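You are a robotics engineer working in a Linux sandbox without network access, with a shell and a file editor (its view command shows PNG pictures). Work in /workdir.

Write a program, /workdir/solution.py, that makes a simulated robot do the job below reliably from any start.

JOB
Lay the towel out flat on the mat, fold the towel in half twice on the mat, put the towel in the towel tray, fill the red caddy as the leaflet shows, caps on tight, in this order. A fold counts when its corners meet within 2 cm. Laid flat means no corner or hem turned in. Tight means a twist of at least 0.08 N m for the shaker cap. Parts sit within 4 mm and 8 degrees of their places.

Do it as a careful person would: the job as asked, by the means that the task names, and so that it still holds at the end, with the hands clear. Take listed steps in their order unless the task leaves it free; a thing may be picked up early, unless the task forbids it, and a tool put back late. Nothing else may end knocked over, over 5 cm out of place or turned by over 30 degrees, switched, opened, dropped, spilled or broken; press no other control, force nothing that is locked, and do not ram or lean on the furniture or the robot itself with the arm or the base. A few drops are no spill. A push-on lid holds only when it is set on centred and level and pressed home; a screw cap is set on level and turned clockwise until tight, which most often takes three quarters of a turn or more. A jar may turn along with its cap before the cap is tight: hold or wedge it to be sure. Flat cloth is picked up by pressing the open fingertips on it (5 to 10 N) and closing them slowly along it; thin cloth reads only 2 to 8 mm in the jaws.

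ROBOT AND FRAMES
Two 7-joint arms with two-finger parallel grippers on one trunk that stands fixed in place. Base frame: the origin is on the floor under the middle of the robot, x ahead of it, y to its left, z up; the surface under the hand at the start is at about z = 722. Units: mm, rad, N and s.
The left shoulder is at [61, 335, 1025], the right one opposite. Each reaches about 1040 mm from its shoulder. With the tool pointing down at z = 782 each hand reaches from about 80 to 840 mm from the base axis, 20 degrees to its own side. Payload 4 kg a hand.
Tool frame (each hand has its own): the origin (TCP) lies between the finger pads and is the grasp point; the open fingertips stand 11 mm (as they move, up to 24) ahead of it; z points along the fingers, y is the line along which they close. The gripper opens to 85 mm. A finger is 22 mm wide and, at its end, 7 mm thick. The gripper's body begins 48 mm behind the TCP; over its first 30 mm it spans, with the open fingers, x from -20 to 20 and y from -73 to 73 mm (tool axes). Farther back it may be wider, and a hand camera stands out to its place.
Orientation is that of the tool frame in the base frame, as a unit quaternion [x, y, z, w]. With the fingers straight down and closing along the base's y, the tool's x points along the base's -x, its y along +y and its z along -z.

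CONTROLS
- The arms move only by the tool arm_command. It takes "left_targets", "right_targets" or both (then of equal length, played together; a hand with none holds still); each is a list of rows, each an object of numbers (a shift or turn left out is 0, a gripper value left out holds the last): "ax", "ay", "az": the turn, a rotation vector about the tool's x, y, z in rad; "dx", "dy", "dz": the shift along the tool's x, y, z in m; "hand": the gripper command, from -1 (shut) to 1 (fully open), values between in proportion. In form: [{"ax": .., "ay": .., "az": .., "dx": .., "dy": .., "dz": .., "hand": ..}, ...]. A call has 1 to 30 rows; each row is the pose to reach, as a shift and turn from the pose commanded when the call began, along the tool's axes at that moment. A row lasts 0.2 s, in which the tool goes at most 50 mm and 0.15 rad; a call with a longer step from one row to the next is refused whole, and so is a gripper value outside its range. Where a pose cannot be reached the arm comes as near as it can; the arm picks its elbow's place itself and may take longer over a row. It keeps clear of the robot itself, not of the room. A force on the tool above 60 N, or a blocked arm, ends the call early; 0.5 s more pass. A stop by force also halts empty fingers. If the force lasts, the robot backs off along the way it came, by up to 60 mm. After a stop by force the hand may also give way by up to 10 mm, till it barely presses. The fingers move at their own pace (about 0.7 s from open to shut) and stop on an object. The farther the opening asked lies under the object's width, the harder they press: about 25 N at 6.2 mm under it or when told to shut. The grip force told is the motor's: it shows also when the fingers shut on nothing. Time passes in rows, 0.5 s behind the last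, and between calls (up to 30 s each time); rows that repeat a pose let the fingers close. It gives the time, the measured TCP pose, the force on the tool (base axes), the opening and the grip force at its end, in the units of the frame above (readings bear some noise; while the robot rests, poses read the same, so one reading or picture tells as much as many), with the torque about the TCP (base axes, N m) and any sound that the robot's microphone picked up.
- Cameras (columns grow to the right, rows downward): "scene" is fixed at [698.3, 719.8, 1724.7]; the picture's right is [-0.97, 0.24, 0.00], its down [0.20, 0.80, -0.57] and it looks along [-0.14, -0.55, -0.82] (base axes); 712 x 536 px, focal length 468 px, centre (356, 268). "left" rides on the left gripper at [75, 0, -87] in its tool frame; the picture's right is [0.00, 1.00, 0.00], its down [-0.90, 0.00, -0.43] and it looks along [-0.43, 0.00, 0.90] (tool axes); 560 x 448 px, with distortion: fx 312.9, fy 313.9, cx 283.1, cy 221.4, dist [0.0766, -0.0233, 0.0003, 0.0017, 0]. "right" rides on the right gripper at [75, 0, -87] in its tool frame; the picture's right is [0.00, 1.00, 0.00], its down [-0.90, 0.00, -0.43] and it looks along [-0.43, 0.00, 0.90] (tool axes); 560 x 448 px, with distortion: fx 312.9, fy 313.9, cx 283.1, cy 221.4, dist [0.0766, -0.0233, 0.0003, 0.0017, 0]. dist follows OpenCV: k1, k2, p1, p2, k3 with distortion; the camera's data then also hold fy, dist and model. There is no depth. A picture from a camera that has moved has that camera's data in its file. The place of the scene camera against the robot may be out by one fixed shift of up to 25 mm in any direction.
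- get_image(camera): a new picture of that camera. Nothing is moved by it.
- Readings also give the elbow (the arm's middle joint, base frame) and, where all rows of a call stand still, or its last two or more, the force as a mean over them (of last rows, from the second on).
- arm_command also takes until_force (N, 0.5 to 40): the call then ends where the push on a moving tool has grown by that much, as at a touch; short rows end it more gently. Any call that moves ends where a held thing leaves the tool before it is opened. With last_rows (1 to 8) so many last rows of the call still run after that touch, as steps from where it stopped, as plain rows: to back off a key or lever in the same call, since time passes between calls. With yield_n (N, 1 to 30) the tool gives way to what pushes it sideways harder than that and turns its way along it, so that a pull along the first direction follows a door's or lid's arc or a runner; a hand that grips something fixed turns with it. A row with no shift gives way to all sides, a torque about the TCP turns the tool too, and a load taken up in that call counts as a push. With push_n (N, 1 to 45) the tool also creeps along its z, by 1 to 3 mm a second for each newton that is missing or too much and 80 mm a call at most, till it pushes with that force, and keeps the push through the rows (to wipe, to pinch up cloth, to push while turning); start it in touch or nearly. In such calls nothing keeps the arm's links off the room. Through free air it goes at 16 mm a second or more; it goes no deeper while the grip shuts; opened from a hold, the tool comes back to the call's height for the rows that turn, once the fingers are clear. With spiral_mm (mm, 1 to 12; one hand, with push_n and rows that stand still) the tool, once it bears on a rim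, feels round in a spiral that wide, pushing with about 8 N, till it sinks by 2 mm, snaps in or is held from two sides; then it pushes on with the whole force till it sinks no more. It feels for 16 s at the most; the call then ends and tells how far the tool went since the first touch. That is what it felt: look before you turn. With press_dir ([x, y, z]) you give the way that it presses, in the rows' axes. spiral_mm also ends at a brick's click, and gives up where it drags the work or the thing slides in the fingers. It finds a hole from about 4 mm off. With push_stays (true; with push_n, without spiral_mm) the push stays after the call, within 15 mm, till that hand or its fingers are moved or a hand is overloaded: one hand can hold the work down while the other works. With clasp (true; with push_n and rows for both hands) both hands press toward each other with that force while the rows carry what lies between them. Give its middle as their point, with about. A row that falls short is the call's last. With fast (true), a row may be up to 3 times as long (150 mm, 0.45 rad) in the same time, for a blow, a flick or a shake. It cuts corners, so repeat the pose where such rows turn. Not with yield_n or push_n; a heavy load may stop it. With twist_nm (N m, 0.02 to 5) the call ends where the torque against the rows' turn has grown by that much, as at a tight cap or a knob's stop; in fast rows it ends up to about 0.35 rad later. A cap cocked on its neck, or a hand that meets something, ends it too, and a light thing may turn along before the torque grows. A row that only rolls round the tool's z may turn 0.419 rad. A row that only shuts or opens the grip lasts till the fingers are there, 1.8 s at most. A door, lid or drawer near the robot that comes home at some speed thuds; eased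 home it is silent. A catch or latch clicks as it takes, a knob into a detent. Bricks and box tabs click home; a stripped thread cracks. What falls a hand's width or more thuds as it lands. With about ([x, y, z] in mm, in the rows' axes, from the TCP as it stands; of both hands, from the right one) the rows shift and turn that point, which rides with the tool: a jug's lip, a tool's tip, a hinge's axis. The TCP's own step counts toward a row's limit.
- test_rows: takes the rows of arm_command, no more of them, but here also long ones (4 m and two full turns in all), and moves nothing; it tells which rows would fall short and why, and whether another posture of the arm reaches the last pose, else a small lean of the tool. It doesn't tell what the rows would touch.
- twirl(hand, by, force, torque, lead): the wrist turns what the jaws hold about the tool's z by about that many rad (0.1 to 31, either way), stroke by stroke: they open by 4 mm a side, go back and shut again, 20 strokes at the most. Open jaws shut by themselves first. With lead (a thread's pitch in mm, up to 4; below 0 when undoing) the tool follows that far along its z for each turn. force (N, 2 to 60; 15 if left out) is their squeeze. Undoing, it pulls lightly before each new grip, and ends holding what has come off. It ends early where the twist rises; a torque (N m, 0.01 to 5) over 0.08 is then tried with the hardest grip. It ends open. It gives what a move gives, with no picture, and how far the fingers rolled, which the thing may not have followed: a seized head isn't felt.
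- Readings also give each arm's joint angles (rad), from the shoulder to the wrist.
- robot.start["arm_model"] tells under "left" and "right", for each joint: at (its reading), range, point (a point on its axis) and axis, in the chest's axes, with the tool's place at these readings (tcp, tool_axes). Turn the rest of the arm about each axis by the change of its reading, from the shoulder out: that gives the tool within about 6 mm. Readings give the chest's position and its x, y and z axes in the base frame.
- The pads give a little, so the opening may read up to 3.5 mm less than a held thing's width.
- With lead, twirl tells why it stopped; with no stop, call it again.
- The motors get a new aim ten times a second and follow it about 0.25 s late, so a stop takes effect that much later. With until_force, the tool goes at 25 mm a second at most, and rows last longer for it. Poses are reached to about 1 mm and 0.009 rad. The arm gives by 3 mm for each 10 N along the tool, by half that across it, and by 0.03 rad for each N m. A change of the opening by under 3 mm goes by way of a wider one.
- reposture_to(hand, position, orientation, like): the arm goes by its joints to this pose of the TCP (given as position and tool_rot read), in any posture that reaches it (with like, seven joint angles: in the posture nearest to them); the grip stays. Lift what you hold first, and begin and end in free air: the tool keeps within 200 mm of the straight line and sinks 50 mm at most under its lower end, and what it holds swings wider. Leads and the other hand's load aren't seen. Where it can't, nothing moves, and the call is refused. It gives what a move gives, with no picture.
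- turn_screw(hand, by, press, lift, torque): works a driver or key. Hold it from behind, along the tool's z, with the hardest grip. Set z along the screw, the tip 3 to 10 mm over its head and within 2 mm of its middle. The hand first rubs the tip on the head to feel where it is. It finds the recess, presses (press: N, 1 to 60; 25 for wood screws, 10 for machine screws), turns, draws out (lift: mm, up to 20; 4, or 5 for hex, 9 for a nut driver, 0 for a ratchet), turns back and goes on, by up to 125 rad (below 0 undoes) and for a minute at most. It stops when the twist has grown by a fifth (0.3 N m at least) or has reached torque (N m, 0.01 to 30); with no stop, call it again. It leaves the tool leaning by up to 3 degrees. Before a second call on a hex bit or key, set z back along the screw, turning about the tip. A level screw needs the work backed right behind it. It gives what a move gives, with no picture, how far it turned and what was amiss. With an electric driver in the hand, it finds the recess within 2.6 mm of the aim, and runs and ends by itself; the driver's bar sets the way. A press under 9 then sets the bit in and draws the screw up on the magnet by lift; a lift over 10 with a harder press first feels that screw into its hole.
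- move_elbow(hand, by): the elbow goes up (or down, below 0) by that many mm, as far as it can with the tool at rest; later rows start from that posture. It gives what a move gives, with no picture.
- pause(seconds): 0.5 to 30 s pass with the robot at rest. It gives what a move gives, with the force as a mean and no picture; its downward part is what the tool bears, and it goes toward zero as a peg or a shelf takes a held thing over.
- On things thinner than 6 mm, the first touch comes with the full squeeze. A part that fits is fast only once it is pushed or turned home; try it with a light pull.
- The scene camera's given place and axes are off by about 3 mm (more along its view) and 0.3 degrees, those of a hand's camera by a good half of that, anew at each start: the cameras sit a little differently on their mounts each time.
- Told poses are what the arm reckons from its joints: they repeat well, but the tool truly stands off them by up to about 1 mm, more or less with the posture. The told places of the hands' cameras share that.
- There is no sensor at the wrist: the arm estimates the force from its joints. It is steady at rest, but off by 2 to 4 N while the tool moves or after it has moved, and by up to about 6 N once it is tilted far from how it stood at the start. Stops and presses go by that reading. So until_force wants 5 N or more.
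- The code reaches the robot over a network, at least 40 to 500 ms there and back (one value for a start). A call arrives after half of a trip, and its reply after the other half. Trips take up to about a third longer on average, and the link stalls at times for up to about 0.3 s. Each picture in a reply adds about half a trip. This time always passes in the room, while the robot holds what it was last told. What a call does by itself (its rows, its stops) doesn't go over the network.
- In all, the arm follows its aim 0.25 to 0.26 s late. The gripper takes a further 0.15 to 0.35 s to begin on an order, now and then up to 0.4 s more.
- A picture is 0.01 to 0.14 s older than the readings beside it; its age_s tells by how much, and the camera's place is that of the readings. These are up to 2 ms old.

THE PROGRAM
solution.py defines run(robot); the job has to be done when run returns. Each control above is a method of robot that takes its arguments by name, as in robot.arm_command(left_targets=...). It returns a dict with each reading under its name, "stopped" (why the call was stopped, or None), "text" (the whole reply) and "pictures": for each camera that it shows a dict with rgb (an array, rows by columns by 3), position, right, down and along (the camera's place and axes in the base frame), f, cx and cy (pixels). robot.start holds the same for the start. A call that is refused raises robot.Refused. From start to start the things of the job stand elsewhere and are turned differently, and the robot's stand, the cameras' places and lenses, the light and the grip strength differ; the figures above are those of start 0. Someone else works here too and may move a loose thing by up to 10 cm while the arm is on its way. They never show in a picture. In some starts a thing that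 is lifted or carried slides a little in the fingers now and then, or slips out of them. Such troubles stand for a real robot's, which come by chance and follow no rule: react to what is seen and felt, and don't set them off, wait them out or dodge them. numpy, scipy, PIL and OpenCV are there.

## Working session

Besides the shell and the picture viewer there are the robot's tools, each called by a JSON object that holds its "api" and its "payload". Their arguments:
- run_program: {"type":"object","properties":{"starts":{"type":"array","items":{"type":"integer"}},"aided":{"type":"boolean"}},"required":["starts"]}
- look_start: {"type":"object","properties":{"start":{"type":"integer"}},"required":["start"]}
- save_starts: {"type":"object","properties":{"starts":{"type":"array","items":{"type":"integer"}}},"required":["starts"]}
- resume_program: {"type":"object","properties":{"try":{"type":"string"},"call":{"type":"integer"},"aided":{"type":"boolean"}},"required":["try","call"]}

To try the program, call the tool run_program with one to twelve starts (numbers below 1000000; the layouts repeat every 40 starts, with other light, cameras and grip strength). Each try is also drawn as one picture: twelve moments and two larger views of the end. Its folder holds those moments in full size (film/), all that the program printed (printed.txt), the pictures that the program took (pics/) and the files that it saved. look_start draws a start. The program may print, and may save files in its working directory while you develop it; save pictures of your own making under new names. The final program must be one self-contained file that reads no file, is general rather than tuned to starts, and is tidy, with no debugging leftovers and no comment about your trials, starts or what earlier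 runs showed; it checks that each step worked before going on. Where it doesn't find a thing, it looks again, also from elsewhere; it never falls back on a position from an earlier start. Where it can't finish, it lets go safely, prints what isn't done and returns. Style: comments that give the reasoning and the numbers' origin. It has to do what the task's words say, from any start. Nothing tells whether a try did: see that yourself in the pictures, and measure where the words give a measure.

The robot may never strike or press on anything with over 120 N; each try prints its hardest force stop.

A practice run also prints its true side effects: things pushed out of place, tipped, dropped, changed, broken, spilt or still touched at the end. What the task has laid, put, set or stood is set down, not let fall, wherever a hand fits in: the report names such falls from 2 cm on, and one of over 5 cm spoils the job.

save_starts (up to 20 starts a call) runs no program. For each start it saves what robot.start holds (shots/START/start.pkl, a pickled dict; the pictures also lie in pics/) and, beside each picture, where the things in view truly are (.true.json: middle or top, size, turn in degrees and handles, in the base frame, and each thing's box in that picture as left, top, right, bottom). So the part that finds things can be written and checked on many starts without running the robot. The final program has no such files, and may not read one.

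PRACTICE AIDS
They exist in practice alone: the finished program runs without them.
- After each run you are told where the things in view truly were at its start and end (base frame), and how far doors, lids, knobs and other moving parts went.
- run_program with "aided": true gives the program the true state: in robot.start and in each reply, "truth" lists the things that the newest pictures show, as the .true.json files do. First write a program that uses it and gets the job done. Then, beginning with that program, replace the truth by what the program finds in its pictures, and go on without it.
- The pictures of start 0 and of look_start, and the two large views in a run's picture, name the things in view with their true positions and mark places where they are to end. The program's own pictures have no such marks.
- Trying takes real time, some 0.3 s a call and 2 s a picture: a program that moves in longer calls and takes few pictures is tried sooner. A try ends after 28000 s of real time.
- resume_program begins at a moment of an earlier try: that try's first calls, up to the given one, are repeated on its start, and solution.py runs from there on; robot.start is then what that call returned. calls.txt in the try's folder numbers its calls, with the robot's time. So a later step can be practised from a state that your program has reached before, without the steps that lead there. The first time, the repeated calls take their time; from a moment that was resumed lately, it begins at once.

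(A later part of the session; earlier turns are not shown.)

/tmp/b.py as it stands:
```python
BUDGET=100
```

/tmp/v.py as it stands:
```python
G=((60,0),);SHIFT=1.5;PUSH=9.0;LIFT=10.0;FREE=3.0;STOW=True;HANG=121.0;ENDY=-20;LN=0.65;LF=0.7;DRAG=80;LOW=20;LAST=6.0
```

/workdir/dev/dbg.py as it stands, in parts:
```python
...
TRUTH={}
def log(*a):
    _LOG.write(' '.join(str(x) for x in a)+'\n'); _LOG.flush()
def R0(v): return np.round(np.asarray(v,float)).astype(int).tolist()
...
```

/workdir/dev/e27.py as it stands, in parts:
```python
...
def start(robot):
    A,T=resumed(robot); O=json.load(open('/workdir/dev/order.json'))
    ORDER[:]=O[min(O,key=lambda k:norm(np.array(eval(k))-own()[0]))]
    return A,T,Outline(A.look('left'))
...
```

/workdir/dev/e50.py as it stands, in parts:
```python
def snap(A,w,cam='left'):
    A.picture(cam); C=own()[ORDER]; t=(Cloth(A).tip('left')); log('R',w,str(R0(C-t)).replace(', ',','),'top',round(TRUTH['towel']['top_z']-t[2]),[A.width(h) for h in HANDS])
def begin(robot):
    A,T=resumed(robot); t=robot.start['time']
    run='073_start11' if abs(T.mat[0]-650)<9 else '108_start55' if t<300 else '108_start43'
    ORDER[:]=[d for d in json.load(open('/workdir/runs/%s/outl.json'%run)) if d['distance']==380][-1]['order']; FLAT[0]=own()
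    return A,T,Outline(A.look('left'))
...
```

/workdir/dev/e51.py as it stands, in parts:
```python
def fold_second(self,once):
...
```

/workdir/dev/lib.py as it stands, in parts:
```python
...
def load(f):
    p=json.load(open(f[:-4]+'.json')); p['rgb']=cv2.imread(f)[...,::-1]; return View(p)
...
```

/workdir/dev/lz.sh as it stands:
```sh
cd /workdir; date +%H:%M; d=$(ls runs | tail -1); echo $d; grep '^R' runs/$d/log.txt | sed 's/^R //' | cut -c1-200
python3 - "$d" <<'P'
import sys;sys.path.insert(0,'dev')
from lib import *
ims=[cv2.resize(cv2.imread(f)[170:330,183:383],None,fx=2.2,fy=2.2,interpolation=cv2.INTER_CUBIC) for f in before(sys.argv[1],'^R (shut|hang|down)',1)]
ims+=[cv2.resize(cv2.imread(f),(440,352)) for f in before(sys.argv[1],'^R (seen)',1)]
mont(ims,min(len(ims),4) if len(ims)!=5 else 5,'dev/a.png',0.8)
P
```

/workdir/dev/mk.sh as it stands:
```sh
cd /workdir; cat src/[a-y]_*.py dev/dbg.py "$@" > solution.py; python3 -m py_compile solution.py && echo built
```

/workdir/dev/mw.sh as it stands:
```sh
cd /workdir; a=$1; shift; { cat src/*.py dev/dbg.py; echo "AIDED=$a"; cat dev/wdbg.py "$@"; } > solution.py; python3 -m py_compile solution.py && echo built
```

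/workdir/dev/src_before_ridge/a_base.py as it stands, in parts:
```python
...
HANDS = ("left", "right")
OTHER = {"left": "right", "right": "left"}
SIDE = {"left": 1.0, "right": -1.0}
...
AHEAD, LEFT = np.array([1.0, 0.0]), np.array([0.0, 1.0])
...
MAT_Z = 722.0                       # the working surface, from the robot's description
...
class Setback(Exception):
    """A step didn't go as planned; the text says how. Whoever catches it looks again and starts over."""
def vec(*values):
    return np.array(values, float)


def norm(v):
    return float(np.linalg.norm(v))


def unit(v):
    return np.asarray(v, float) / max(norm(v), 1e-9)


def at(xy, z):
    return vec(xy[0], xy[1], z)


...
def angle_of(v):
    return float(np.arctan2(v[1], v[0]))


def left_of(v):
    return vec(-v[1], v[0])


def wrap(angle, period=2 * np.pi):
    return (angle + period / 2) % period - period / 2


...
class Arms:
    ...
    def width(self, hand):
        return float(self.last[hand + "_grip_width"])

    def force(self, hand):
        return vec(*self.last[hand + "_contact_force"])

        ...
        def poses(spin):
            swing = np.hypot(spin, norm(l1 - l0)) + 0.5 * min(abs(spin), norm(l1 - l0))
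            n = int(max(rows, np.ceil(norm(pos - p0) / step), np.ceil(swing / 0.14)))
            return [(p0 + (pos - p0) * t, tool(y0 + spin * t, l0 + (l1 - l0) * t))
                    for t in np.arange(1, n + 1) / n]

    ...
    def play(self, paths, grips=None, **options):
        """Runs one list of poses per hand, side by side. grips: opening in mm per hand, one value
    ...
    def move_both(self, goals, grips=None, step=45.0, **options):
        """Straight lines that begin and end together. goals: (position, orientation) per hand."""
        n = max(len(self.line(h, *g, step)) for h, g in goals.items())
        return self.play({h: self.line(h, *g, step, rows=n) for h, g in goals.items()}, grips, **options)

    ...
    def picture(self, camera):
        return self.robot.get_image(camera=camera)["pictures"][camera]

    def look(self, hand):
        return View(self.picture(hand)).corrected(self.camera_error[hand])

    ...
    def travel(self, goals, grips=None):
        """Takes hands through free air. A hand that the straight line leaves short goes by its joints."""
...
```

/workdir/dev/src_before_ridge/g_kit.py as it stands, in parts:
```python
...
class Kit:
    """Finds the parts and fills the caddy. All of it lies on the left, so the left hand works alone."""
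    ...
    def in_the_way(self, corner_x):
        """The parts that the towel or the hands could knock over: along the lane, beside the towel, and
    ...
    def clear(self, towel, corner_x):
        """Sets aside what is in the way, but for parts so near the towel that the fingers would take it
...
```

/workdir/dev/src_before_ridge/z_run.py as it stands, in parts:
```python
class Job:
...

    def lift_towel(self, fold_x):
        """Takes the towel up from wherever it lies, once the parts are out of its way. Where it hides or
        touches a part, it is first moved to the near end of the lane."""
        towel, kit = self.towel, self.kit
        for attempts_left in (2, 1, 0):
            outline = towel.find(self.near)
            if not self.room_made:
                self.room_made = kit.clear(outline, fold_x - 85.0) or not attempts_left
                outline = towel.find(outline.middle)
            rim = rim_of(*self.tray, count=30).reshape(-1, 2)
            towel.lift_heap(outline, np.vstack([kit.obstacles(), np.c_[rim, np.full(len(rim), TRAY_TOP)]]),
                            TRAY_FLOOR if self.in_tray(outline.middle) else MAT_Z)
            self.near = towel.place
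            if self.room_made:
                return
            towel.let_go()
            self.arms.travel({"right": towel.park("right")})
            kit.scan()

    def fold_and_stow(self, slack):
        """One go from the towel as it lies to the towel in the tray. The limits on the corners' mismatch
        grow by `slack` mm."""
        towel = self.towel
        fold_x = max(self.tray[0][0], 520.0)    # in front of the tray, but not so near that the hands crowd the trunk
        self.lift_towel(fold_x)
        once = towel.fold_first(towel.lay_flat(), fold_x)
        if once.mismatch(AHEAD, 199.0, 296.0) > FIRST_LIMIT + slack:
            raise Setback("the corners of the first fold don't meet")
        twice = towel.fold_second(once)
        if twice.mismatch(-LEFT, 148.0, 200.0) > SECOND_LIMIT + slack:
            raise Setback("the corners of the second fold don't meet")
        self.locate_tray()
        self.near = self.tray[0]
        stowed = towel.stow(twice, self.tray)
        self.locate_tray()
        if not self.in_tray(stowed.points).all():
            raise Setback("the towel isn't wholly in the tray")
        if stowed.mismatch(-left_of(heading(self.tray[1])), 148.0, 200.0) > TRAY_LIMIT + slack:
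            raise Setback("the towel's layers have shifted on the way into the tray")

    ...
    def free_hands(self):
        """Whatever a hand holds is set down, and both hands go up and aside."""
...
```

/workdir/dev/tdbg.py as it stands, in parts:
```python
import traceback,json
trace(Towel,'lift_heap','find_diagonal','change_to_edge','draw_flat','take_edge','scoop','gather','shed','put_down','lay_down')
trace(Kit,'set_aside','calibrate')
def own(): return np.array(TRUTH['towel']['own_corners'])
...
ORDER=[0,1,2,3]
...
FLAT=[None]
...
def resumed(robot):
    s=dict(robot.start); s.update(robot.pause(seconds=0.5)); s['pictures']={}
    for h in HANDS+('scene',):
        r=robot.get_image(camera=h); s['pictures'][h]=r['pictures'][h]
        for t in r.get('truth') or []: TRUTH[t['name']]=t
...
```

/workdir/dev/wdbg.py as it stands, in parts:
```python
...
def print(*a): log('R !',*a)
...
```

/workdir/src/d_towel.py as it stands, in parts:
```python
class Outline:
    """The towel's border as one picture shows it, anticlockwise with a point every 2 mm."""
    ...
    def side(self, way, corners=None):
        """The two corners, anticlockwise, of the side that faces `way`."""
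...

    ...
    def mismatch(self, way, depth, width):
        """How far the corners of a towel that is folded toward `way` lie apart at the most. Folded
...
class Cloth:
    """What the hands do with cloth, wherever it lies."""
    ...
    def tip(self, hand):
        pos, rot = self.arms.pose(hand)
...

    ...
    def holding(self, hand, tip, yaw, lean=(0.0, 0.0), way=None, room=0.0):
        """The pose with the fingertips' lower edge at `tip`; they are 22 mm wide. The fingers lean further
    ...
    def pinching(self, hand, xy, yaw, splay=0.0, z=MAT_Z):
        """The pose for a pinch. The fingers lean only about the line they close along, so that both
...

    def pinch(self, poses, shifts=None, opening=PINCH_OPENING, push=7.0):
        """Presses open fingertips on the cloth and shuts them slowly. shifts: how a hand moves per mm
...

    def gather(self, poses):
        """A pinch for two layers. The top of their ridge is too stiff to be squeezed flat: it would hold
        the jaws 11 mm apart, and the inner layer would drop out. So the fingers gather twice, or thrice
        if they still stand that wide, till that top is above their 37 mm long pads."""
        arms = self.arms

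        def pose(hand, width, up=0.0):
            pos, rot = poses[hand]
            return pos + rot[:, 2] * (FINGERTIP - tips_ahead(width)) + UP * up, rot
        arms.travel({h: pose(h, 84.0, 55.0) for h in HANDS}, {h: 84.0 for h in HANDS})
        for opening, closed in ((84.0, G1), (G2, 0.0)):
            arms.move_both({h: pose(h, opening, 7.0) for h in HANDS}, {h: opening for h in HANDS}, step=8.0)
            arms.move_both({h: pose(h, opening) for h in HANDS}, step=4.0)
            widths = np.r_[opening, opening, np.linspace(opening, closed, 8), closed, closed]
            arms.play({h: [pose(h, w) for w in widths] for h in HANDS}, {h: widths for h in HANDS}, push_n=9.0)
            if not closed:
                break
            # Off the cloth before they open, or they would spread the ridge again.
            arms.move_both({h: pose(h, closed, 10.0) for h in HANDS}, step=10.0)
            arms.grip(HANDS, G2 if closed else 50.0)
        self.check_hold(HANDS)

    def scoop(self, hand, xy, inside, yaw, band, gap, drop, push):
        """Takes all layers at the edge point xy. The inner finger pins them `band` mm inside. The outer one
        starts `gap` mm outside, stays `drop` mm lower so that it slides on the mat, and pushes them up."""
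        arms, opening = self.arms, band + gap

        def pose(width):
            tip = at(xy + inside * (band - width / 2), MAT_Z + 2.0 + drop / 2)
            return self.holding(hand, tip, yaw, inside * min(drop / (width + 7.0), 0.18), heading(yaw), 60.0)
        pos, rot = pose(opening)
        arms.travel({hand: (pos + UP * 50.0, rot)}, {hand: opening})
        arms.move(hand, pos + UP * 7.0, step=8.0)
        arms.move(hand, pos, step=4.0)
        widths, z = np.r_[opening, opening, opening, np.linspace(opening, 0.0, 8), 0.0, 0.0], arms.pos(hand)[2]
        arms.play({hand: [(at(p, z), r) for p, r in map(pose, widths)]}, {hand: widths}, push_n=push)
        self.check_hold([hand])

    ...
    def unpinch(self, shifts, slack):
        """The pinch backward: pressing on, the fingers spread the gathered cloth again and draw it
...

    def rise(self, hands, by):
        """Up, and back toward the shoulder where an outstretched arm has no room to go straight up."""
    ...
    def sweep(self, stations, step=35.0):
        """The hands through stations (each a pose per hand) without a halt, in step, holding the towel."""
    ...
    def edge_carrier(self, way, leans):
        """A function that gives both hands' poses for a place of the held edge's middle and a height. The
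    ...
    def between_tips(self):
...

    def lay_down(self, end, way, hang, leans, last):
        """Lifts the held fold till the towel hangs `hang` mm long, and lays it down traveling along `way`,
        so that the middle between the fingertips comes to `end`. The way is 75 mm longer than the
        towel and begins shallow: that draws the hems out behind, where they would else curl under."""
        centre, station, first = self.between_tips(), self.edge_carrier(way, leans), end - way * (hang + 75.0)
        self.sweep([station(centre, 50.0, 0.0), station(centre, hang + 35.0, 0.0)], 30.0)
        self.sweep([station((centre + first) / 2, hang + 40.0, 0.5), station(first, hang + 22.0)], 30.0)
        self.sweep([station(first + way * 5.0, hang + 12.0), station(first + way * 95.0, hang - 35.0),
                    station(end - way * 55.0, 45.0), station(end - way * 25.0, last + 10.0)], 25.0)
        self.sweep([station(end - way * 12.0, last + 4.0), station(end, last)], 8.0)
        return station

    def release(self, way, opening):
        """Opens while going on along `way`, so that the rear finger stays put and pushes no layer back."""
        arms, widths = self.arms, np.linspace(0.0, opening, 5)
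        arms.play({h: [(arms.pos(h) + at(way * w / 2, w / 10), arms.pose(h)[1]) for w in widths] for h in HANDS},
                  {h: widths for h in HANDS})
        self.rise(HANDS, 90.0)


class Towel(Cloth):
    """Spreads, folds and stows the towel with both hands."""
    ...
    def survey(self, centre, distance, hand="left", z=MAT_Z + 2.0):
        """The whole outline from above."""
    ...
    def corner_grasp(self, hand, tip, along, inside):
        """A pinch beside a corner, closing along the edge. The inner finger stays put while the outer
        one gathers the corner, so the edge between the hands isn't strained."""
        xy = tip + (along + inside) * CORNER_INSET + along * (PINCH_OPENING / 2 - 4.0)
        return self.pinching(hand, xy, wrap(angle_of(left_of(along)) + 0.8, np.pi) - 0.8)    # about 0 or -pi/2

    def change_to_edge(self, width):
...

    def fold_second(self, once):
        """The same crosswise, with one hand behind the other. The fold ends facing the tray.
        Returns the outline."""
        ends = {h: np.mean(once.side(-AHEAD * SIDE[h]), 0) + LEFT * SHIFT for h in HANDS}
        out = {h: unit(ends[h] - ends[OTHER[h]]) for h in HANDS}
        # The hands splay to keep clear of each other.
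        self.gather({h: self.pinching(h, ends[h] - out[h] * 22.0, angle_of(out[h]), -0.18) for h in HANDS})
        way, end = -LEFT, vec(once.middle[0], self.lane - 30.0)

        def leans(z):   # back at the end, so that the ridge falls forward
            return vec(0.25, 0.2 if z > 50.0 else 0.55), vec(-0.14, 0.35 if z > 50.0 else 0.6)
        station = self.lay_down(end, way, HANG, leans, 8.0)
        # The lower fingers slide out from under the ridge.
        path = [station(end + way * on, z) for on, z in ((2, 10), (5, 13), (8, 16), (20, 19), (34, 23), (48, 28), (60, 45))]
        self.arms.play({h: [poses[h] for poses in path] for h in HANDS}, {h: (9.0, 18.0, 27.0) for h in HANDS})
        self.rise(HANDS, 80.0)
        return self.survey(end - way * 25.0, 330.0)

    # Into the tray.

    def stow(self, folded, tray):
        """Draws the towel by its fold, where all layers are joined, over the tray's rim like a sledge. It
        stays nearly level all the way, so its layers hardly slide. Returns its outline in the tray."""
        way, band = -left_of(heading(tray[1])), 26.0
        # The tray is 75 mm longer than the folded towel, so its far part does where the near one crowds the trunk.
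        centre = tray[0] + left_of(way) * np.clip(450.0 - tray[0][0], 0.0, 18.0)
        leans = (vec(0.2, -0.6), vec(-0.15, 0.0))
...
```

{"api": "resume_program", "payload": {"try": "073_start11", "call": 109, "aided": true}}

```text
start 11: the program ran to its end; ended at 348 s after 35 calls; force stops 0; side effects: none; picture: runs/118_start11/film.png
truly, at the start (base frame, mm): towel middle [863.0, 188.0, 739.0], its own corners [[804.0, 228.0, 723.0], [902.0, 251.0, 723.0], [947.0, 176.0, 742.0], [773.0, 44.0, 723.0]], 32% lying open; mat top [650.0, 5.0, 722.0], turned -90.0 degrees; tray top [560.0, -390.0, 724.0], turned -90.0 degrees; spill kit caddy middle [519.0, 466.0, 736.0], turned 103.0 degrees; absorber bottle middle [742.0, 518.0, 757.0], turned -65.0 degrees; eyewash bottle middle [848.0, 284.0, 757.0], turned -98.0 degrees; bag roll middle [770.0, 390.0, 755.0], turned -46.0 degrees; test strip tube middle [666.0, 463.0, 750.0], turned 137.0 degrees; hazard tape middle [600.0, 139.0, 731.0], turned -51.0 degrees; glove pack middle [704.0, 329.0, 750.0], turned -14.0 degrees; shaker cap middle [668.0, 522.0, 727.0], turned -147.0 degrees; dust cap middle [436.0, 205.0, 732.0], turned -81.0 degrees
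truly, at the end (base frame, mm): towel middle [558.0, -387.0, 728.0], its own corners [[468.0, -318.0, 731.0], [458.0, -322.0, 726.0], [460.0, -316.0, 727.0], [471.0, -311.0, 727.0]], 26% lying open; mat top [650.0, 5.0, 722.0], turned -90.0 degrees; tray top [560.0, -390.0, 724.0], turned -90.0 degrees; spill kit caddy middle [519.0, 466.0, 736.0], turned 103.0 degrees; absorber bottle middle [742.0, 518.0, 757.0], turned -65.0 degrees; eyewash bottle middle [848.0, 284.0, 757.0], turned -98.0 degrees; bag roll middle [770.0, 390.0, 755.0], turned -46.0 degrees; test strip tube middle [666.0, 463.0, 750.0], turned 137.0 degrees; hazard tape middle [600.0, 139.0, 731.0], turned -51.0 degrees; glove pack middle [704.0, 329.0, 750.0], turned -14.0 degrees; shaker cap middle [668.0, 522.0, 727.0], turned -147.0 degrees; dust cap middle [436.0, 205.0, 732.0], turned -81.0 degrees; towel tray middle [560.0, -390.0, 735.0], turned -90.0 degrees; leaflet middle [902.0, -416.0, 804.0], turned -89.0 degrees
```

```bash
cd /workdir && bash dev/lz.sh
```

```text
08:52
118_start11
variant ((60, 0),) 1.5 9.0 10.0 3.0
shut [[-22,-118,-2],[-19,-119,-3],[-26,120,-3],[-30,118,-1]] top 27 [6.3, 11.5]
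hang [[-17,2,-118],[-24,4,-119],[-17,10,-123],[-24,12,-116]] top 25 [4.8, 11.1]
down [[-30,109,-8],[-30,116,-6],[-21,123,-6],[-26,118,-2]] top 21 [4.8, 11.1]
lean [[0.29, 0.62], [-0.14, 0.7]] [481, -108, 731] [-1, -1, 2]
seen 330 [207, 205, 149, 153] 17 [[-4,-8],[-3,0],[6,6],[1,1]] dz 6 top 20
mis 13 [148, 200]
w left 3.7
w right 5.2
seen 330 [207, 199, 147, 155] 17 [[-6,-5],[-4,1],[7,6],[4,-1]] dz 5 top 21
mis 16 [148, 200]
```

View /workdir/dev/a.png

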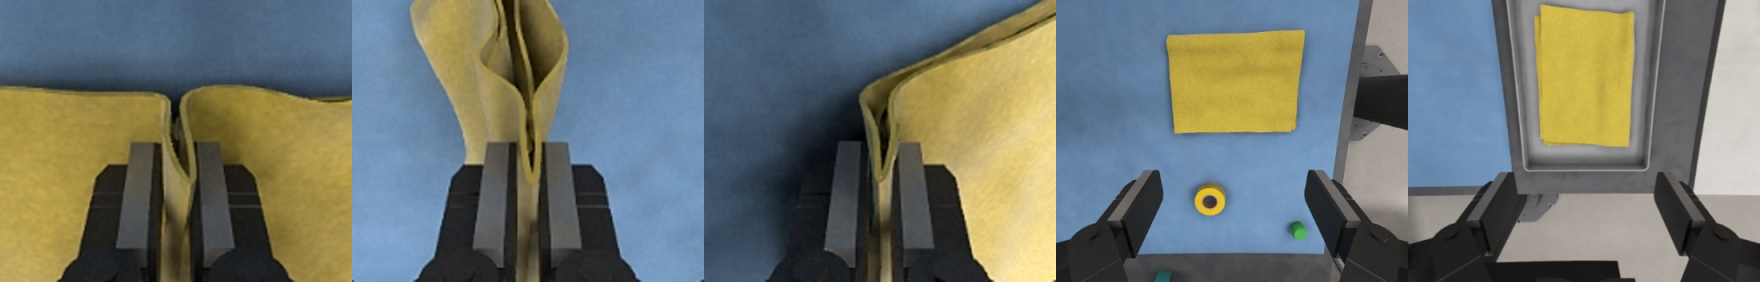

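```bash
cd /workdir && cat > dev/e52.py <<'E'
def crease(T,o,d,back=14.0,inset=16.0,z=MAT_Z,hands=('left',)):
    A=T.arms; near,far=o.side(-LEFT); along=unit(far-near); way=-left_of(along)
    xy={'left':near+along*inset-way*back,'right':far-along*inset-way*back}
    def P(on,h): return {k:T.holding(k,at(xy[k]+way*on,z+h),angle_of(-along*SIDE[k]),along*SIDE[k]*(0.18 if len(hands)>1 else 0.0)) for k in hands}
    A.travel(P(-d*0.25,60.0),{k:0.0 for k in hands}); A.move_both(P(-d*0.25,24.0),step=20.0)
    A.move_both(P(d,4.0),step=3.0); log('R F',R0(A.force('left')),R0(T.tip('left')[2]-z)); snap(A,'down')
    A.move_both(P(d,50.0),step=15.0)
def body(robot):
    A,T,o=begin(robot); log('R variant',G,SHIFT,DS)
    o=T.fold_second(o); o.mismatch(-LEFT,148.0,200.0)
    for d in DS:
        crease(T,o,d); o=T.survey(o.middle,330.0); o.mismatch(-LEFT,148.0,200.0)
    o=T.stow(o,(T.mat+(-90,-395),0.0)); o.mismatch(-LEFT,148.0,200.0)
E
echo "G=((60,0),);SHIFT=0.0;PUSH=9.0;LIFT=10.0;FREE=3.0;STOW=True;HANG=121.0;ENDY=0;LN=0.75;LF=0.7;DRAG=70;LOW=10;LAST=6.0;DS=(7.0,7.0)" > /tmp/v.py; bash dev/mk.sh dev/tdbg.py dev/e50.py dev/e51.py dev/e52.py /tmp/v.py
```

```text
built
```

{"api": "resume_program", "payload": {"try": "073_start11", "call": 109, "aided": true}}

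```text
start 11: the program ran to its end; ended at 377 s after 49 calls; force stops 0; side effects: none; picture: runs/119_start11/film.png
truly, at the start (base frame, mm): towel middle [863.0, 188.0, 739.0], its own corners [[804.0, 228.0, 723.0], [902.0, 251.0, 723.0], [947.0, 176.0, 742.0], [773.0, 44.0, 723.0]], 32% lying open; mat top [650.0, 5.0, 722.0], turned -90.0 degrees; tray top [560.0, -390.0, 724.0], turned -90.0 degrees; spill kit caddy middle [519.0, 466.0, 736.0], turned 103.0 degrees; absorber bottle middle [742.0, 518.0, 757.0], turned -65.0 degrees; eyewash bottle middle [848.0, 284.0, 757.0], turned -98.0 degrees; bag roll middle [770.0, 390.0, 755.0], turned -46.0 degrees; test strip tube middle [666.0, 463.0, 750.0], turned 137.0 degrees; hazard tape middle [600.0, 139.0, 731.0], turned -51.0 degrees; glove pack middle [704.0, 329.0, 750.0], turned -14.0 degrees; shaker cap middle [668.0, 522.0, 727.0], turned -147.0 degrees; dust cap middle [436.0, 205.0, 732.0], turned -81.0 degrees
truly, at the end (base frame, mm): towel middle [555.0, -388.0, 729.0], its own corners [[457.0, -321.0, 731.0], [461.0, -322.0, 725.0], [465.0, -315.0, 727.0], [466.0, -311.0, 727.0]], 27% lying open; mat top [650.0, 5.0, 722.0], turned -90.0 degrees; tray top [560.0, -390.0, 724.0], turned -90.0 degrees; spill kit caddy middle [519.0, 466.0, 736.0], turned 103.0 degrees; absorber bottle middle [742.0, 518.0, 757.0], turned -65.0 degrees; eyewash bottle middle [848.0, 284.0, 757.0], turned -98.0 degrees; bag roll middle [770.0, 390.0, 755.0], turned -46.0 degrees; test strip tube middle [666.0, 463.0, 750.0], turned 137.0 degrees; hazard tape middle [600.0, 139.0, 731.0], turned -51.0 degrees; glove pack middle [704.0, 329.0, 750.0], turned -14.0 degrees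; shaker cap middle [668.0, 522.0, 727.0], turned -147.0 degrees; dust cap middle [436.0, 205.0, 732.0], turned -81.0 degrees; towel tray middle [560.0, -390.0, 735.0], turned -90.0 degrees; leaflet middle [902.0, -416.0, 804.0], turned -89.0 degrees
```

```bash
cd /workdir && bash dev/lz.sh
```

```text
08:59
119_start11
variant ((60, 0),) 0.0 (7.0, 7.0)
shut [[-20,-119,-2],[-17,-120,-3],[-21,120,-3],[-25,118,-1]] top 26 [5.9, 4.1]
hang [[-20,3,-121],[-18,5,-124],[-15,11,-125],[-19,12,-119]] top 24 [5.5, 3.7]
down [[-25,113,-8],[-22,121,-6],[-19,125,-6],[-23,122,-2]] top 18 [5.9, 3.7]
lean [[0.29, 0.72], [-0.14, 0.7]] [481, -88, 731] [1, -5, 3]
seen 330 [205, 205, 149, 153] 14 [[-3,-7],[1,1],[3,5],[-1,2]] dz 6 top 23
mis 11 [148, 200]
F [1, -2, 2] 3
down [[-15,133,-2],[-11,141,0],[-9,144,0],[-16,136,4]] top 20 [0.0, 85.1]
seen 330 [206, 205, 147, 157] 13 [[-2,-6],[2,2],[4,6],[-2,-2]] dz 6 top 23
mis 18 [148, 200]
F [2, -2, 1] 4
down [[-15,138,-3],[-11,146,-1],[-9,149,-1],[-16,141,3]] top 19 [0.0, 85.1]
seen 330 [206, 205, 147, 157] 13 [[-2,-6],[2,2],[4,6],[-3,-2]] dz 6 top 23
mis 18 [148, 200]
w left 2.2
w right 3.0
seen 330 [204, 201, 143, 160] 14 [[-1,-5],[3,2],[4,6],[-5,-4]] dz 6 top 24
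mis 21 [148, 200]
```

View /workdir/dev/a.png

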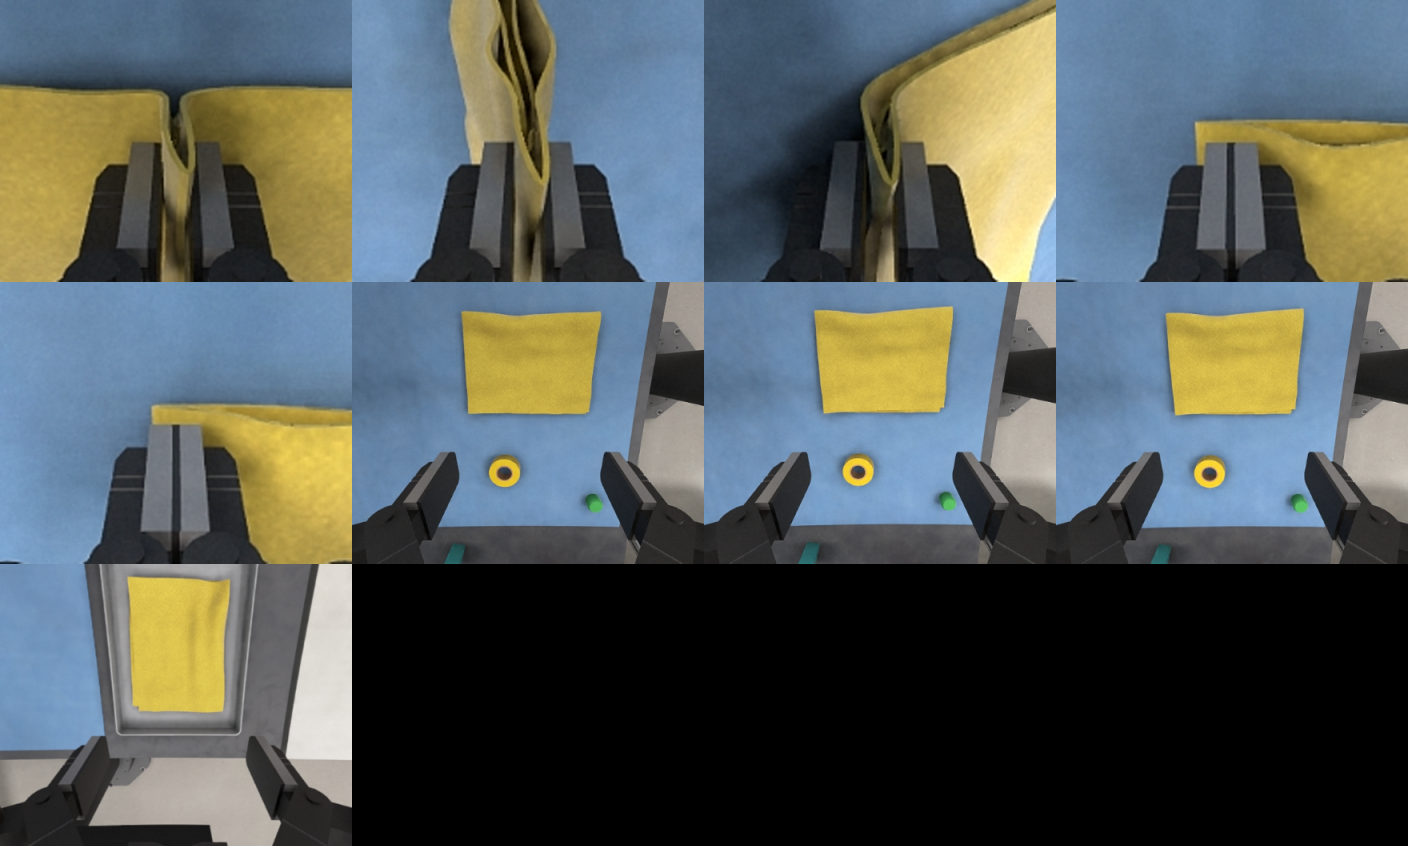

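```bash
cd /workdir && cp -r src dev/src_double_gather && grep -n -B14 -A4 'would meet' runs/108_start48/log.txt | cut -c1-260 | head -60; grep -n "in_the_way" -A22 src/g_kit.py | sed -n 1,90p
```

```text
150-  [245|397] n23 l [726,28,772]>[726,30,773] w2.0 F[2,-2,-2] r [727,-158,772]>[727,-158,772] w2.4 F[-1,1,0]  
151-  [246|401] n4 l [726,16,749]>[726,17,751] w2.0 F[1,0,0] r [727,-146,749]>[727,-146,750] w2.4 F[0,0,0]  
152-  [248|404] n1 l [726,17,751]>[726,17,749] w50.0 F[3,0,1]  
153-  [251|410] n11 r [727,-188,750]>[727,-188,745] w54.0 F[-1,2,1] {'push_n': 5.0} 
154-  [252|412] n3 l [712,23,860]>[712,24,859] w50.0 F[2,-1,-3] r [727,-188,855]>[727,-188,856] w54.0 F[0,-1,0]  
155-< draw_flat None
156-  [256|414] n12 l [543,-28,1105]>[542,-28,1106] w85.3 F[1,-1,-2] r [430,-465,1080]>[432,-463,1081] w85.3 F[-2,0,1]  
157-  pic 36 left T [[756,-6,737],[736,-232,726],[359,-221,723],[404,-114,737]] 0.73 742.0
158-F flat [388, 381, 262, 189] [15, 6] 0.714 0.73 20 err [40, 7, 7, 99]
159-> take_edge Outline [-0.0, -1.0]
160-  [260|417] n12 r [702,-216,803]>[701,-218,803] w50.0 F[1,2,-1] l [397,-206,803]>[399,-206,804] w50.0 F[1,-2,-3]  
161-  [263|419] n10 r [702,-216,758]>[702,-216,758] w50.0 F[0,1,3] l [397,-206,758]>[397,-206,757] w50.0 F[1,-1,0] {'until_force': 14.0} 
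162-  [264|420] n2 r [702,-216,748]>[702,-216,748] w50.0 F[1,2,1] l [397,-206,748]>[397,-206,748] w50.0 F[1,0,-2]  
163-  [268|429] n10 r [677,-216,748]>[679,-214,748] w3.2 F[-1,1,11] l [422,-207,748]>[423,-210,748] w4.1 F[-1,-1,9] {'push_n': 7.0} 
164:  [269|432] n3 l [423,-210,868]>[423,-208,855] w3.2 F[1,1,0] r [679,-214,868]>[677,-215,861] w3.2 F[1,0,-1]  ['left hand out of reach, : row 3 (row 3: the arm would meet the other arm; short by 4.0 mm and 0.0 rad)']
165-< take_edge None
166-> draw_flat [-0.0, -1.0] 252.34
167:  [271|435] n9 l [412,-61,1077]>[423,-205,857] w3.2 F[1,0,-2] r [664,-73,1076]>[675,-187,874] w3.2 F[-1,2,-1]  ['left hand out of reach, : row 1 (row 1: the arm would meet the other arm; short by 29.0 mm and 0.105 rad)']
168-R ! the arms stopped short with the towel
169-> put_down
170-  [277|452] n27 l [602,23,906]>[601,24,906] w2.8 F[0,-1,-1] r [602,-233,906]>[601,-233,907] w3.2 F[2,1,-1]  
171-  [279|458] n4 l [492,23,793]>[493,22,793] w2.8 F[-1,0,-1] r [492,-233,793]>[492,-232,793] w3.2 F[0,-2,-4]  
480:    def in_the_way(self, corner_x):
481-        """The parts that the towel or the hands could knock over: along the lane, beside the towel, and
482-        where the left hand leans over while it flattens the corner at `corner_x`."""
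483-        def near(part, centre):
484-            reach = 190.0 if abs(centre[0] - corner_x) < 80.0 + part.radius and part.height > 30.0 else 120.0
485-            return (centre[1] - part.radius < self.mat[1] + reach
486-                    or np.linalg.norm(self.towel - centre[:2], axis=1).min() < part.radius + 18.0)
487-        return [part for part, (centre, _) in self.loose.items() if near(part, centre)]
488-
489-    def clear(self, towel, corner_x):
490-        """Sets aside what is in the way, but for parts so near the towel that the fingers would take it
491-        along. Returns whether all parts are known to be out of the way."""
492-        self.towel = towel.points
493:        for part in self.in_the_way(corner_x):
494-            if part in self.loose and cv2.pointPolygonTest(self.towel.astype(np.float32), tuple(self.loose[part][0][:2].tolist()),
495-                                                           True) < -part.radius - 4.0:
496-                self.persist(part, lambda part: self.set_aside(part, self.mat[1] + 230.0))
497:        return len(self.loose) == len(PARTS) and not self.in_the_way(corner_x)
```

```bash
cd /workdir && python3 - <<'E'
import re
s=open('src/d_towel.py').read()
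a=s.index('    def gather(self, poses):'); b=s.index('    def scoop(self')
s=s[:a]+s[b:]
a=s.index('    def lay_down(self'); b=s.index('    def release(self')
s=s[:a]+'''    def lay_down(self, end, way, hang, leans, last):
        """Lifts the held fold till the towel hangs `hang` mm long, and lays it down traveling along `way`,
        so that the middle between the fingertips comes to `end`, `last` mm high. The way is 75 mm longer
        than the towel and begins shallow: that draws the hems out behind, where they would else curl under."""
        centre, station, first = self.between_tips(), self.edge_carrier(way, leans), end - way * (hang + 75.0)
        self.sweep([station(centre, 50.0, 0.0), station(centre, hang + 35.0, 0.0)], 30.0)
        self.sweep([station((centre + first) / 2, hang + 40.0, 0.5), station(first, hang + 22.0)], 30.0)
        self.sweep([station(first + way * 5.0, hang + 12.0), station(first + way * 90.0, hang - 35.0),
                    station(end - way * 58.0, 45.0), station(end - way * 30.0, last + 10.0)], 25.0)
        self.sweep([station(end - way * 19.0, last + 4.0), station(end - way * 8.0, last), station(end, last)], 8.0)
        return station

'''+s[b:]
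a=s.index('    def fold_second(self'); b=s.index('    # Into the tray.')
s=s[:a]+'''    def pinch_both_layers(self, once):
        """Raises the second fold line as a ridge. Pinched off its middle, the outer layer may arch over flat
        and hold the jaws 11 mm apart, where the inner one would drop out; the ridge is then spread again."""
        for shift in (0.5, 4.0, -3.0):
            ends = {h: np.mean(once.side(-AHEAD * SIDE[h]), 0) + LEFT * shift for h in HANDS}
            out = {h: unit(ends[h] - ends[OTHER[h]]) for h in HANDS}
            # The hands splay to keep clear of each other.
            self.pinch({h: self.pinching(h, ends[h] - out[h] * 22.0, angle_of(out[h]), -0.18) for h in HANDS},
                       opening=62.0, push=9.0)
            if self.arms.width("left") < 8.5:   # at the far end the layers are joined
                return
            self.unpinch({h: np.zeros(2) for h in HANDS}, 0.0)
            self.rise(HANDS, 90.0)
            once = self.survey(once.middle, 380.0)
        raise Setback("the fingers don't get both layers")

    def fold_second(self, once):
        """The same crosswise, with one hand behind the other. The fold ends facing the tray.
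        Returns the outline."""
        self.pinch_both_layers(once)
        way, end = -LEFT, vec(once.middle[0], self.lane)

        def leans(z):   # far back at the end: the flatter the ridge lies, the less the layers are out of step
            return vec(0.25, 0.2 if z > 50.0 else 0.8), vec(-0.14, 0.35 if z > 50.0 else 0.7)
        station = self.lay_down(end, way, 121.0, leans, 6.0)
        # The lower fingers slide out from under the ridge.
        path = [station(end + way * on, z) for on, z in ((2, 8), (5, 11), (8, 14), (20, 17), (34, 21), (48, 26), (60, 43))]
        self.arms.play({h: [poses[h] for poses in path] for h in HANDS}, {h: (9.0, 18.0, 27.0) for h in HANDS})
        self.rise(HANDS, 80.0)
        return self.survey(end - way * 45.0, 330.0)

'''+s[b:]
s=s.replace('''        return self.pinching(hand, xy, wrap(angle_of(left_of(along)) + 0.8, np.pi) - 0.8)    # about 0 or -pi/2
''','''        yaw = wrap(angle_of(left_of(along)) + 0.8, np.pi) - 0.8     # about 0 or -pi/2
        # One behind the other, the near hand leans to pass under the far arm.
        return self.pinching(hand, xy, yaw, 0.4 if hand == "left" and yaw < -0.8 else 0.0)
''')
open('src/d_towel.py','w').write(s)
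s=open('src/g_kit.py').read()
a=s.index('    def in_the_way(self'); b=s.index('    def clear(self')
s=s[:a]+'''    def in_the_way(self):
        """The parts that the towel or the hands could knock over: along the lane and beside the towel."""
        return [part for part, (centre, _) in self.loose.items() if centre[1] - part.radius < self.mat[1] + 120.0
                or np.linalg.norm(self.towel - centre[:2], axis=1).min() < part.radius + 18.0]

'''+s[b:]
s=s.replace('self.in_the_way(corner_x)','self.in_the_way()').replace('def clear(self, towel, corner_x)','def clear(self, towel)')
open('src/g_kit.py','w').write(s)
s=open('src/z_run.py').read()
s=s.replace('kit.clear(outline, fold_x - 85.0)','kit.clear(outline)').replace('def lift_towel(self, fold_x)','def lift_towel(self)').replace('self.lift_towel(fold_x)','self.lift_towel()')
open('src/z_run.py','w').write(s)
E
sed -i "s/'scoop','gather'/'scoop','pinch_both_layers'/" dev/tdbg.py dev/wdbg.py
cat > dev/e53.py <<'E'
def snap(A,w,cam='left'):
    A.picture(cam); C=own()[ORDER]; t=(Cloth(A).tip('left')); log('R',w,str(R0(C-t)).replace(', ',','),'top',round(TRUTH['towel']['top_z']-t[2]),[A.width(h) for h in HANDS])
def begin(robot):
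    A,T=resumed(robot); t=robot.start['time']
    run='073_start11' if abs(T.mat[0]-650)<9 else '108_start55' if t<300 else '108_start43'
    ORDER[:]=[d for d in json.load(open('/workdir/runs/%s/outl.json'%run)) if d['distance']==380][-1]['order']; FLAT[0]=own()
    return A,T,Outline(A.look('left'))
_sw=Towel.sweep; _K=[0]
def _sweep(self,*a,**k):
    _K[0]+=1
    _sw(self,*a,**k)
    if _K[0] in (1,4): snap(self.arms,{1:'hang',4:'down'}[_K[0]])
Towel.sweep=_sweep
_pi=Towel.pinch; _J=[0]
def _pinch(self,poses,**k):
    if not _J[0] and MISS: poses={h:(p+vec(0,MISS,0),r) for h,(p,r) in poses.items()}
    _J[0]+=1; _pi(self,poses,**k); snap(self.arms,'shut')
Towel.pinch=_pinch
def body(robot):
    A,T,o=begin(robot); log('R variant',MISS)
    o=T.fold_second(o); o.mismatch(-LEFT,148.0,200.0)
    o=T.stow(o,(T.mat+(-90,-395),0.0)); o.mismatch(-LEFT,148.0,200.0)
E
echo "MISS=-6.0" > /tmp/v.py; bash dev/mk.sh dev/tdbg.py dev/e53.py /tmp/v.py
```

```text
built
```

{"api": "resume_program", "payload": {"try": "073_start11", "call": 109, "aided": true}}

```text
start 11: the program ran to its end; ended at 384 s after 48 calls; force stops 0; side effects: none; picture: runs/120_start11/film.png
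truly, at the start (base frame, mm): towel middle [863.0, 188.0, 739.0], its own corners [[804.0, 228.0, 723.0], [902.0, 251.0, 723.0], [947.0, 176.0, 742.0], [773.0, 44.0, 723.0]], 32% lying open; mat top [650.0, 5.0, 722.0], turned -90.0 degrees; tray top [560.0, -390.0, 724.0], turned -90.0 degrees; spill kit caddy middle [519.0, 466.0, 736.0], turned 103.0 degrees; absorber bottle middle [742.0, 518.0, 757.0], turned -65.0 degrees; eyewash bottle middle [848.0, 284.0, 757.0], turned -98.0 degrees; bag roll middle [770.0, 390.0, 755.0], turned -46.0 degrees; test strip tube middle [666.0, 463.0, 750.0], turned 137.0 degrees; hazard tape middle [600.0, 139.0, 731.0], turned -51.0 degrees; glove pack middle [704.0, 329.0, 750.0], turned -14.0 degrees; shaker cap middle [668.0, 522.0, 727.0], turned -147.0 degrees; dust cap middle [436.0, 205.0, 732.0], turned -81.0 degrees
truly, at the end (base frame, mm): towel middle [561.0, -387.0, 728.0], its own corners [[465.0, -321.0, 729.0], [463.0, -325.0, 726.0], [467.0, -318.0, 727.0], [491.0, -289.0, 737.0]], 27% lying open; mat top [650.0, 5.0, 722.0], turned -90.0 degrees; tray top [560.0, -390.0, 724.0], turned -90.0 degrees; spill kit caddy middle [519.0, 466.0, 736.0], turned 103.0 degrees; absorber bottle middle [742.0, 518.0, 757.0], turned -65.0 degrees; eyewash bottle middle [848.0, 284.0, 757.0], turned -98.0 degrees; bag roll middle [770.0, 390.0, 755.0], turned -46.0 degrees; test strip tube middle [666.0, 463.0, 750.0], turned 137.0 degrees; hazard tape middle [600.0, 139.0, 731.0], turned -51.0 degrees; glove pack middle [704.0, 329.0, 750.0], turned -14.0 degrees; shaker cap middle [668.0, 522.0, 727.0], turned -147.0 degrees; dust cap middle [436.0, 205.0, 732.0], turned -81.0 degrees; towel tray middle [560.0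, -390.0, 735.0], turned -90.0 degrees; leaflet middle [902.0, -416.0, 804.0], turned -89.0 degrees
```

```bash
cd /workdir && bash dev/lz.sh
```

```text
09:05
120_start11
variant -6.0
shut [[-20,-114,-2],[-18,-115,-3],[-24,131,-3],[-28,128,-1]] top 22 [10.7, 4.8]
seen 380 [199, 197, 294, 294] pairs [0, 0] [1, -2]
shut [[-22,-118,-3],[-21,-119,-4],[-28,115,-1],[-28,115,-1]] top 27 [4.4, 4.1]
hang [[-17,10,-121],[-18,13,-123],[-22,18,-117],[-22,18,-117]] top 25 [4.1, 3.7]
down [[-22,115,-8],[-19,122,-6],[-24,120,-5],[-24,120,-5]] top 19 [4.4, 4.1]
seen 330 [209, 201, 148, 187] 45 [[0,-5],[2,3],[-2,1],[-2,1]] dz 2 top 18
mis 66 [148, 200]
w left 2.2
w right 4.1
seen 330 [208, 196, 142, 190] 47 [[-2,-4],[2,3],[0,0],[0,0]] dz 3 top 22
mis 68 [148, 200]
```

View /workdir/dev/a.png

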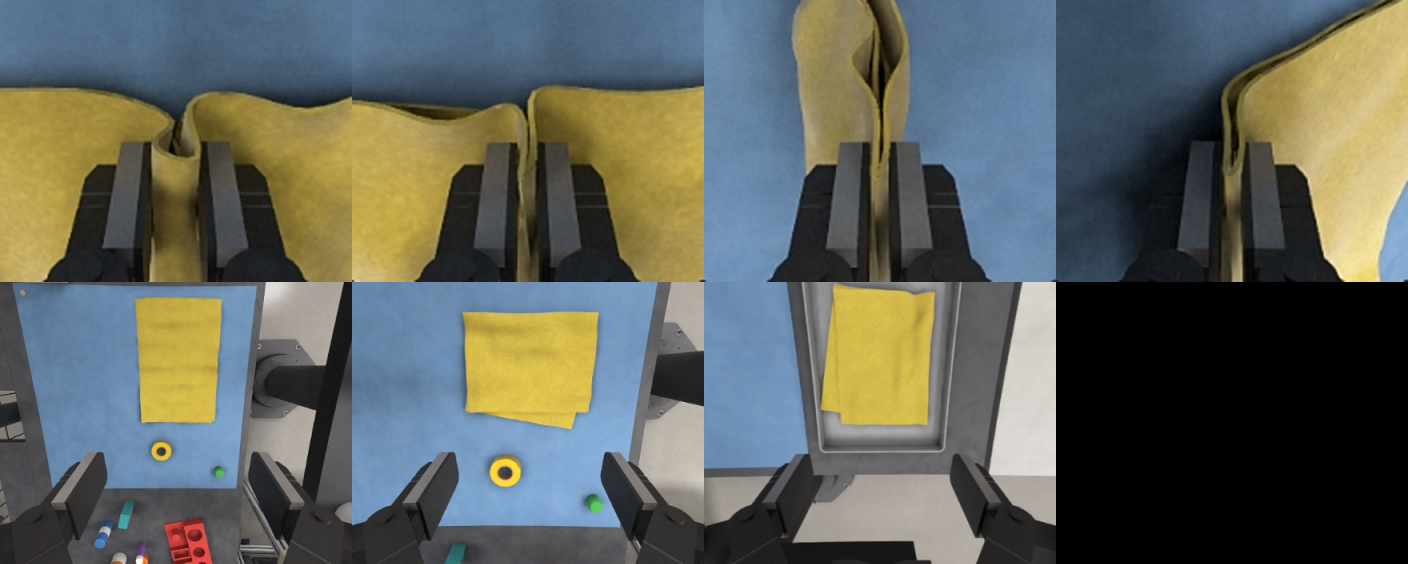

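```bash
cd /workdir && sed -i 's/for shift in (0.5, 4.0, -3.0):/for shift in (0.0, 2.0, -2.0):/' src/d_towel.py && cat > dev/w2.py <<'E'
def _do_towel(self):
    while _time.time()-_T0<BUDGET:
        try: self.fold_and_stow(0.0); self.stowed=True; log('R STOWED @%d'%(_time.time()-_T0))
        except Setback as s: print(s); self.free_hands()
Job.do_towel=_do_towel
FIRST_LIMIT, SECOND_LIMIT, TRAY_LIMIT = 14.0, 30.0, 40.0
def snap(A,w):
    A.picture('left'); C=own()[ORDER]; t=(Cloth(A).tip('left')); log('R',w,str(R0((C-t)[:,:2].T)).replace(', ',','),'top',round(TRUTH['towel']['top_z']-t[2]),[A.width(h) for h in HANDS])
_pi=Towel.pinch
def _pinch(self,poses,*a,**k):
    _pi(self,poses,*a,**k)
    if k.get('push')==9.0: snap(self.arms,'shut')
Towel.pinch=_pinch
_ld=Towel.lay_down
def _ldw(self,end,way,*a):
    r=_ld(self,end,way,*a)
    if way[1]: snap(self.arms,'down')
    return r
Towel.lay_down=_ldw
if NOKIT: Kit.fill=lambda self: None
E
echo "BUDGET=1500;NOKIT=True" > /tmp/b.py; bash dev/mw.sh True /tmp/b.py dev/w2.py; cat dev/ksum.sh
```

```text
built
cd /workdir; bash dev/sum.sh "${2:-^R}" $1 ${3:-130} | sed 's/^R //; s/^in //; s/the //g' | awk '/^==/{printf "\n%s\n",$0;next}{printf "%s| ",$0}'
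```

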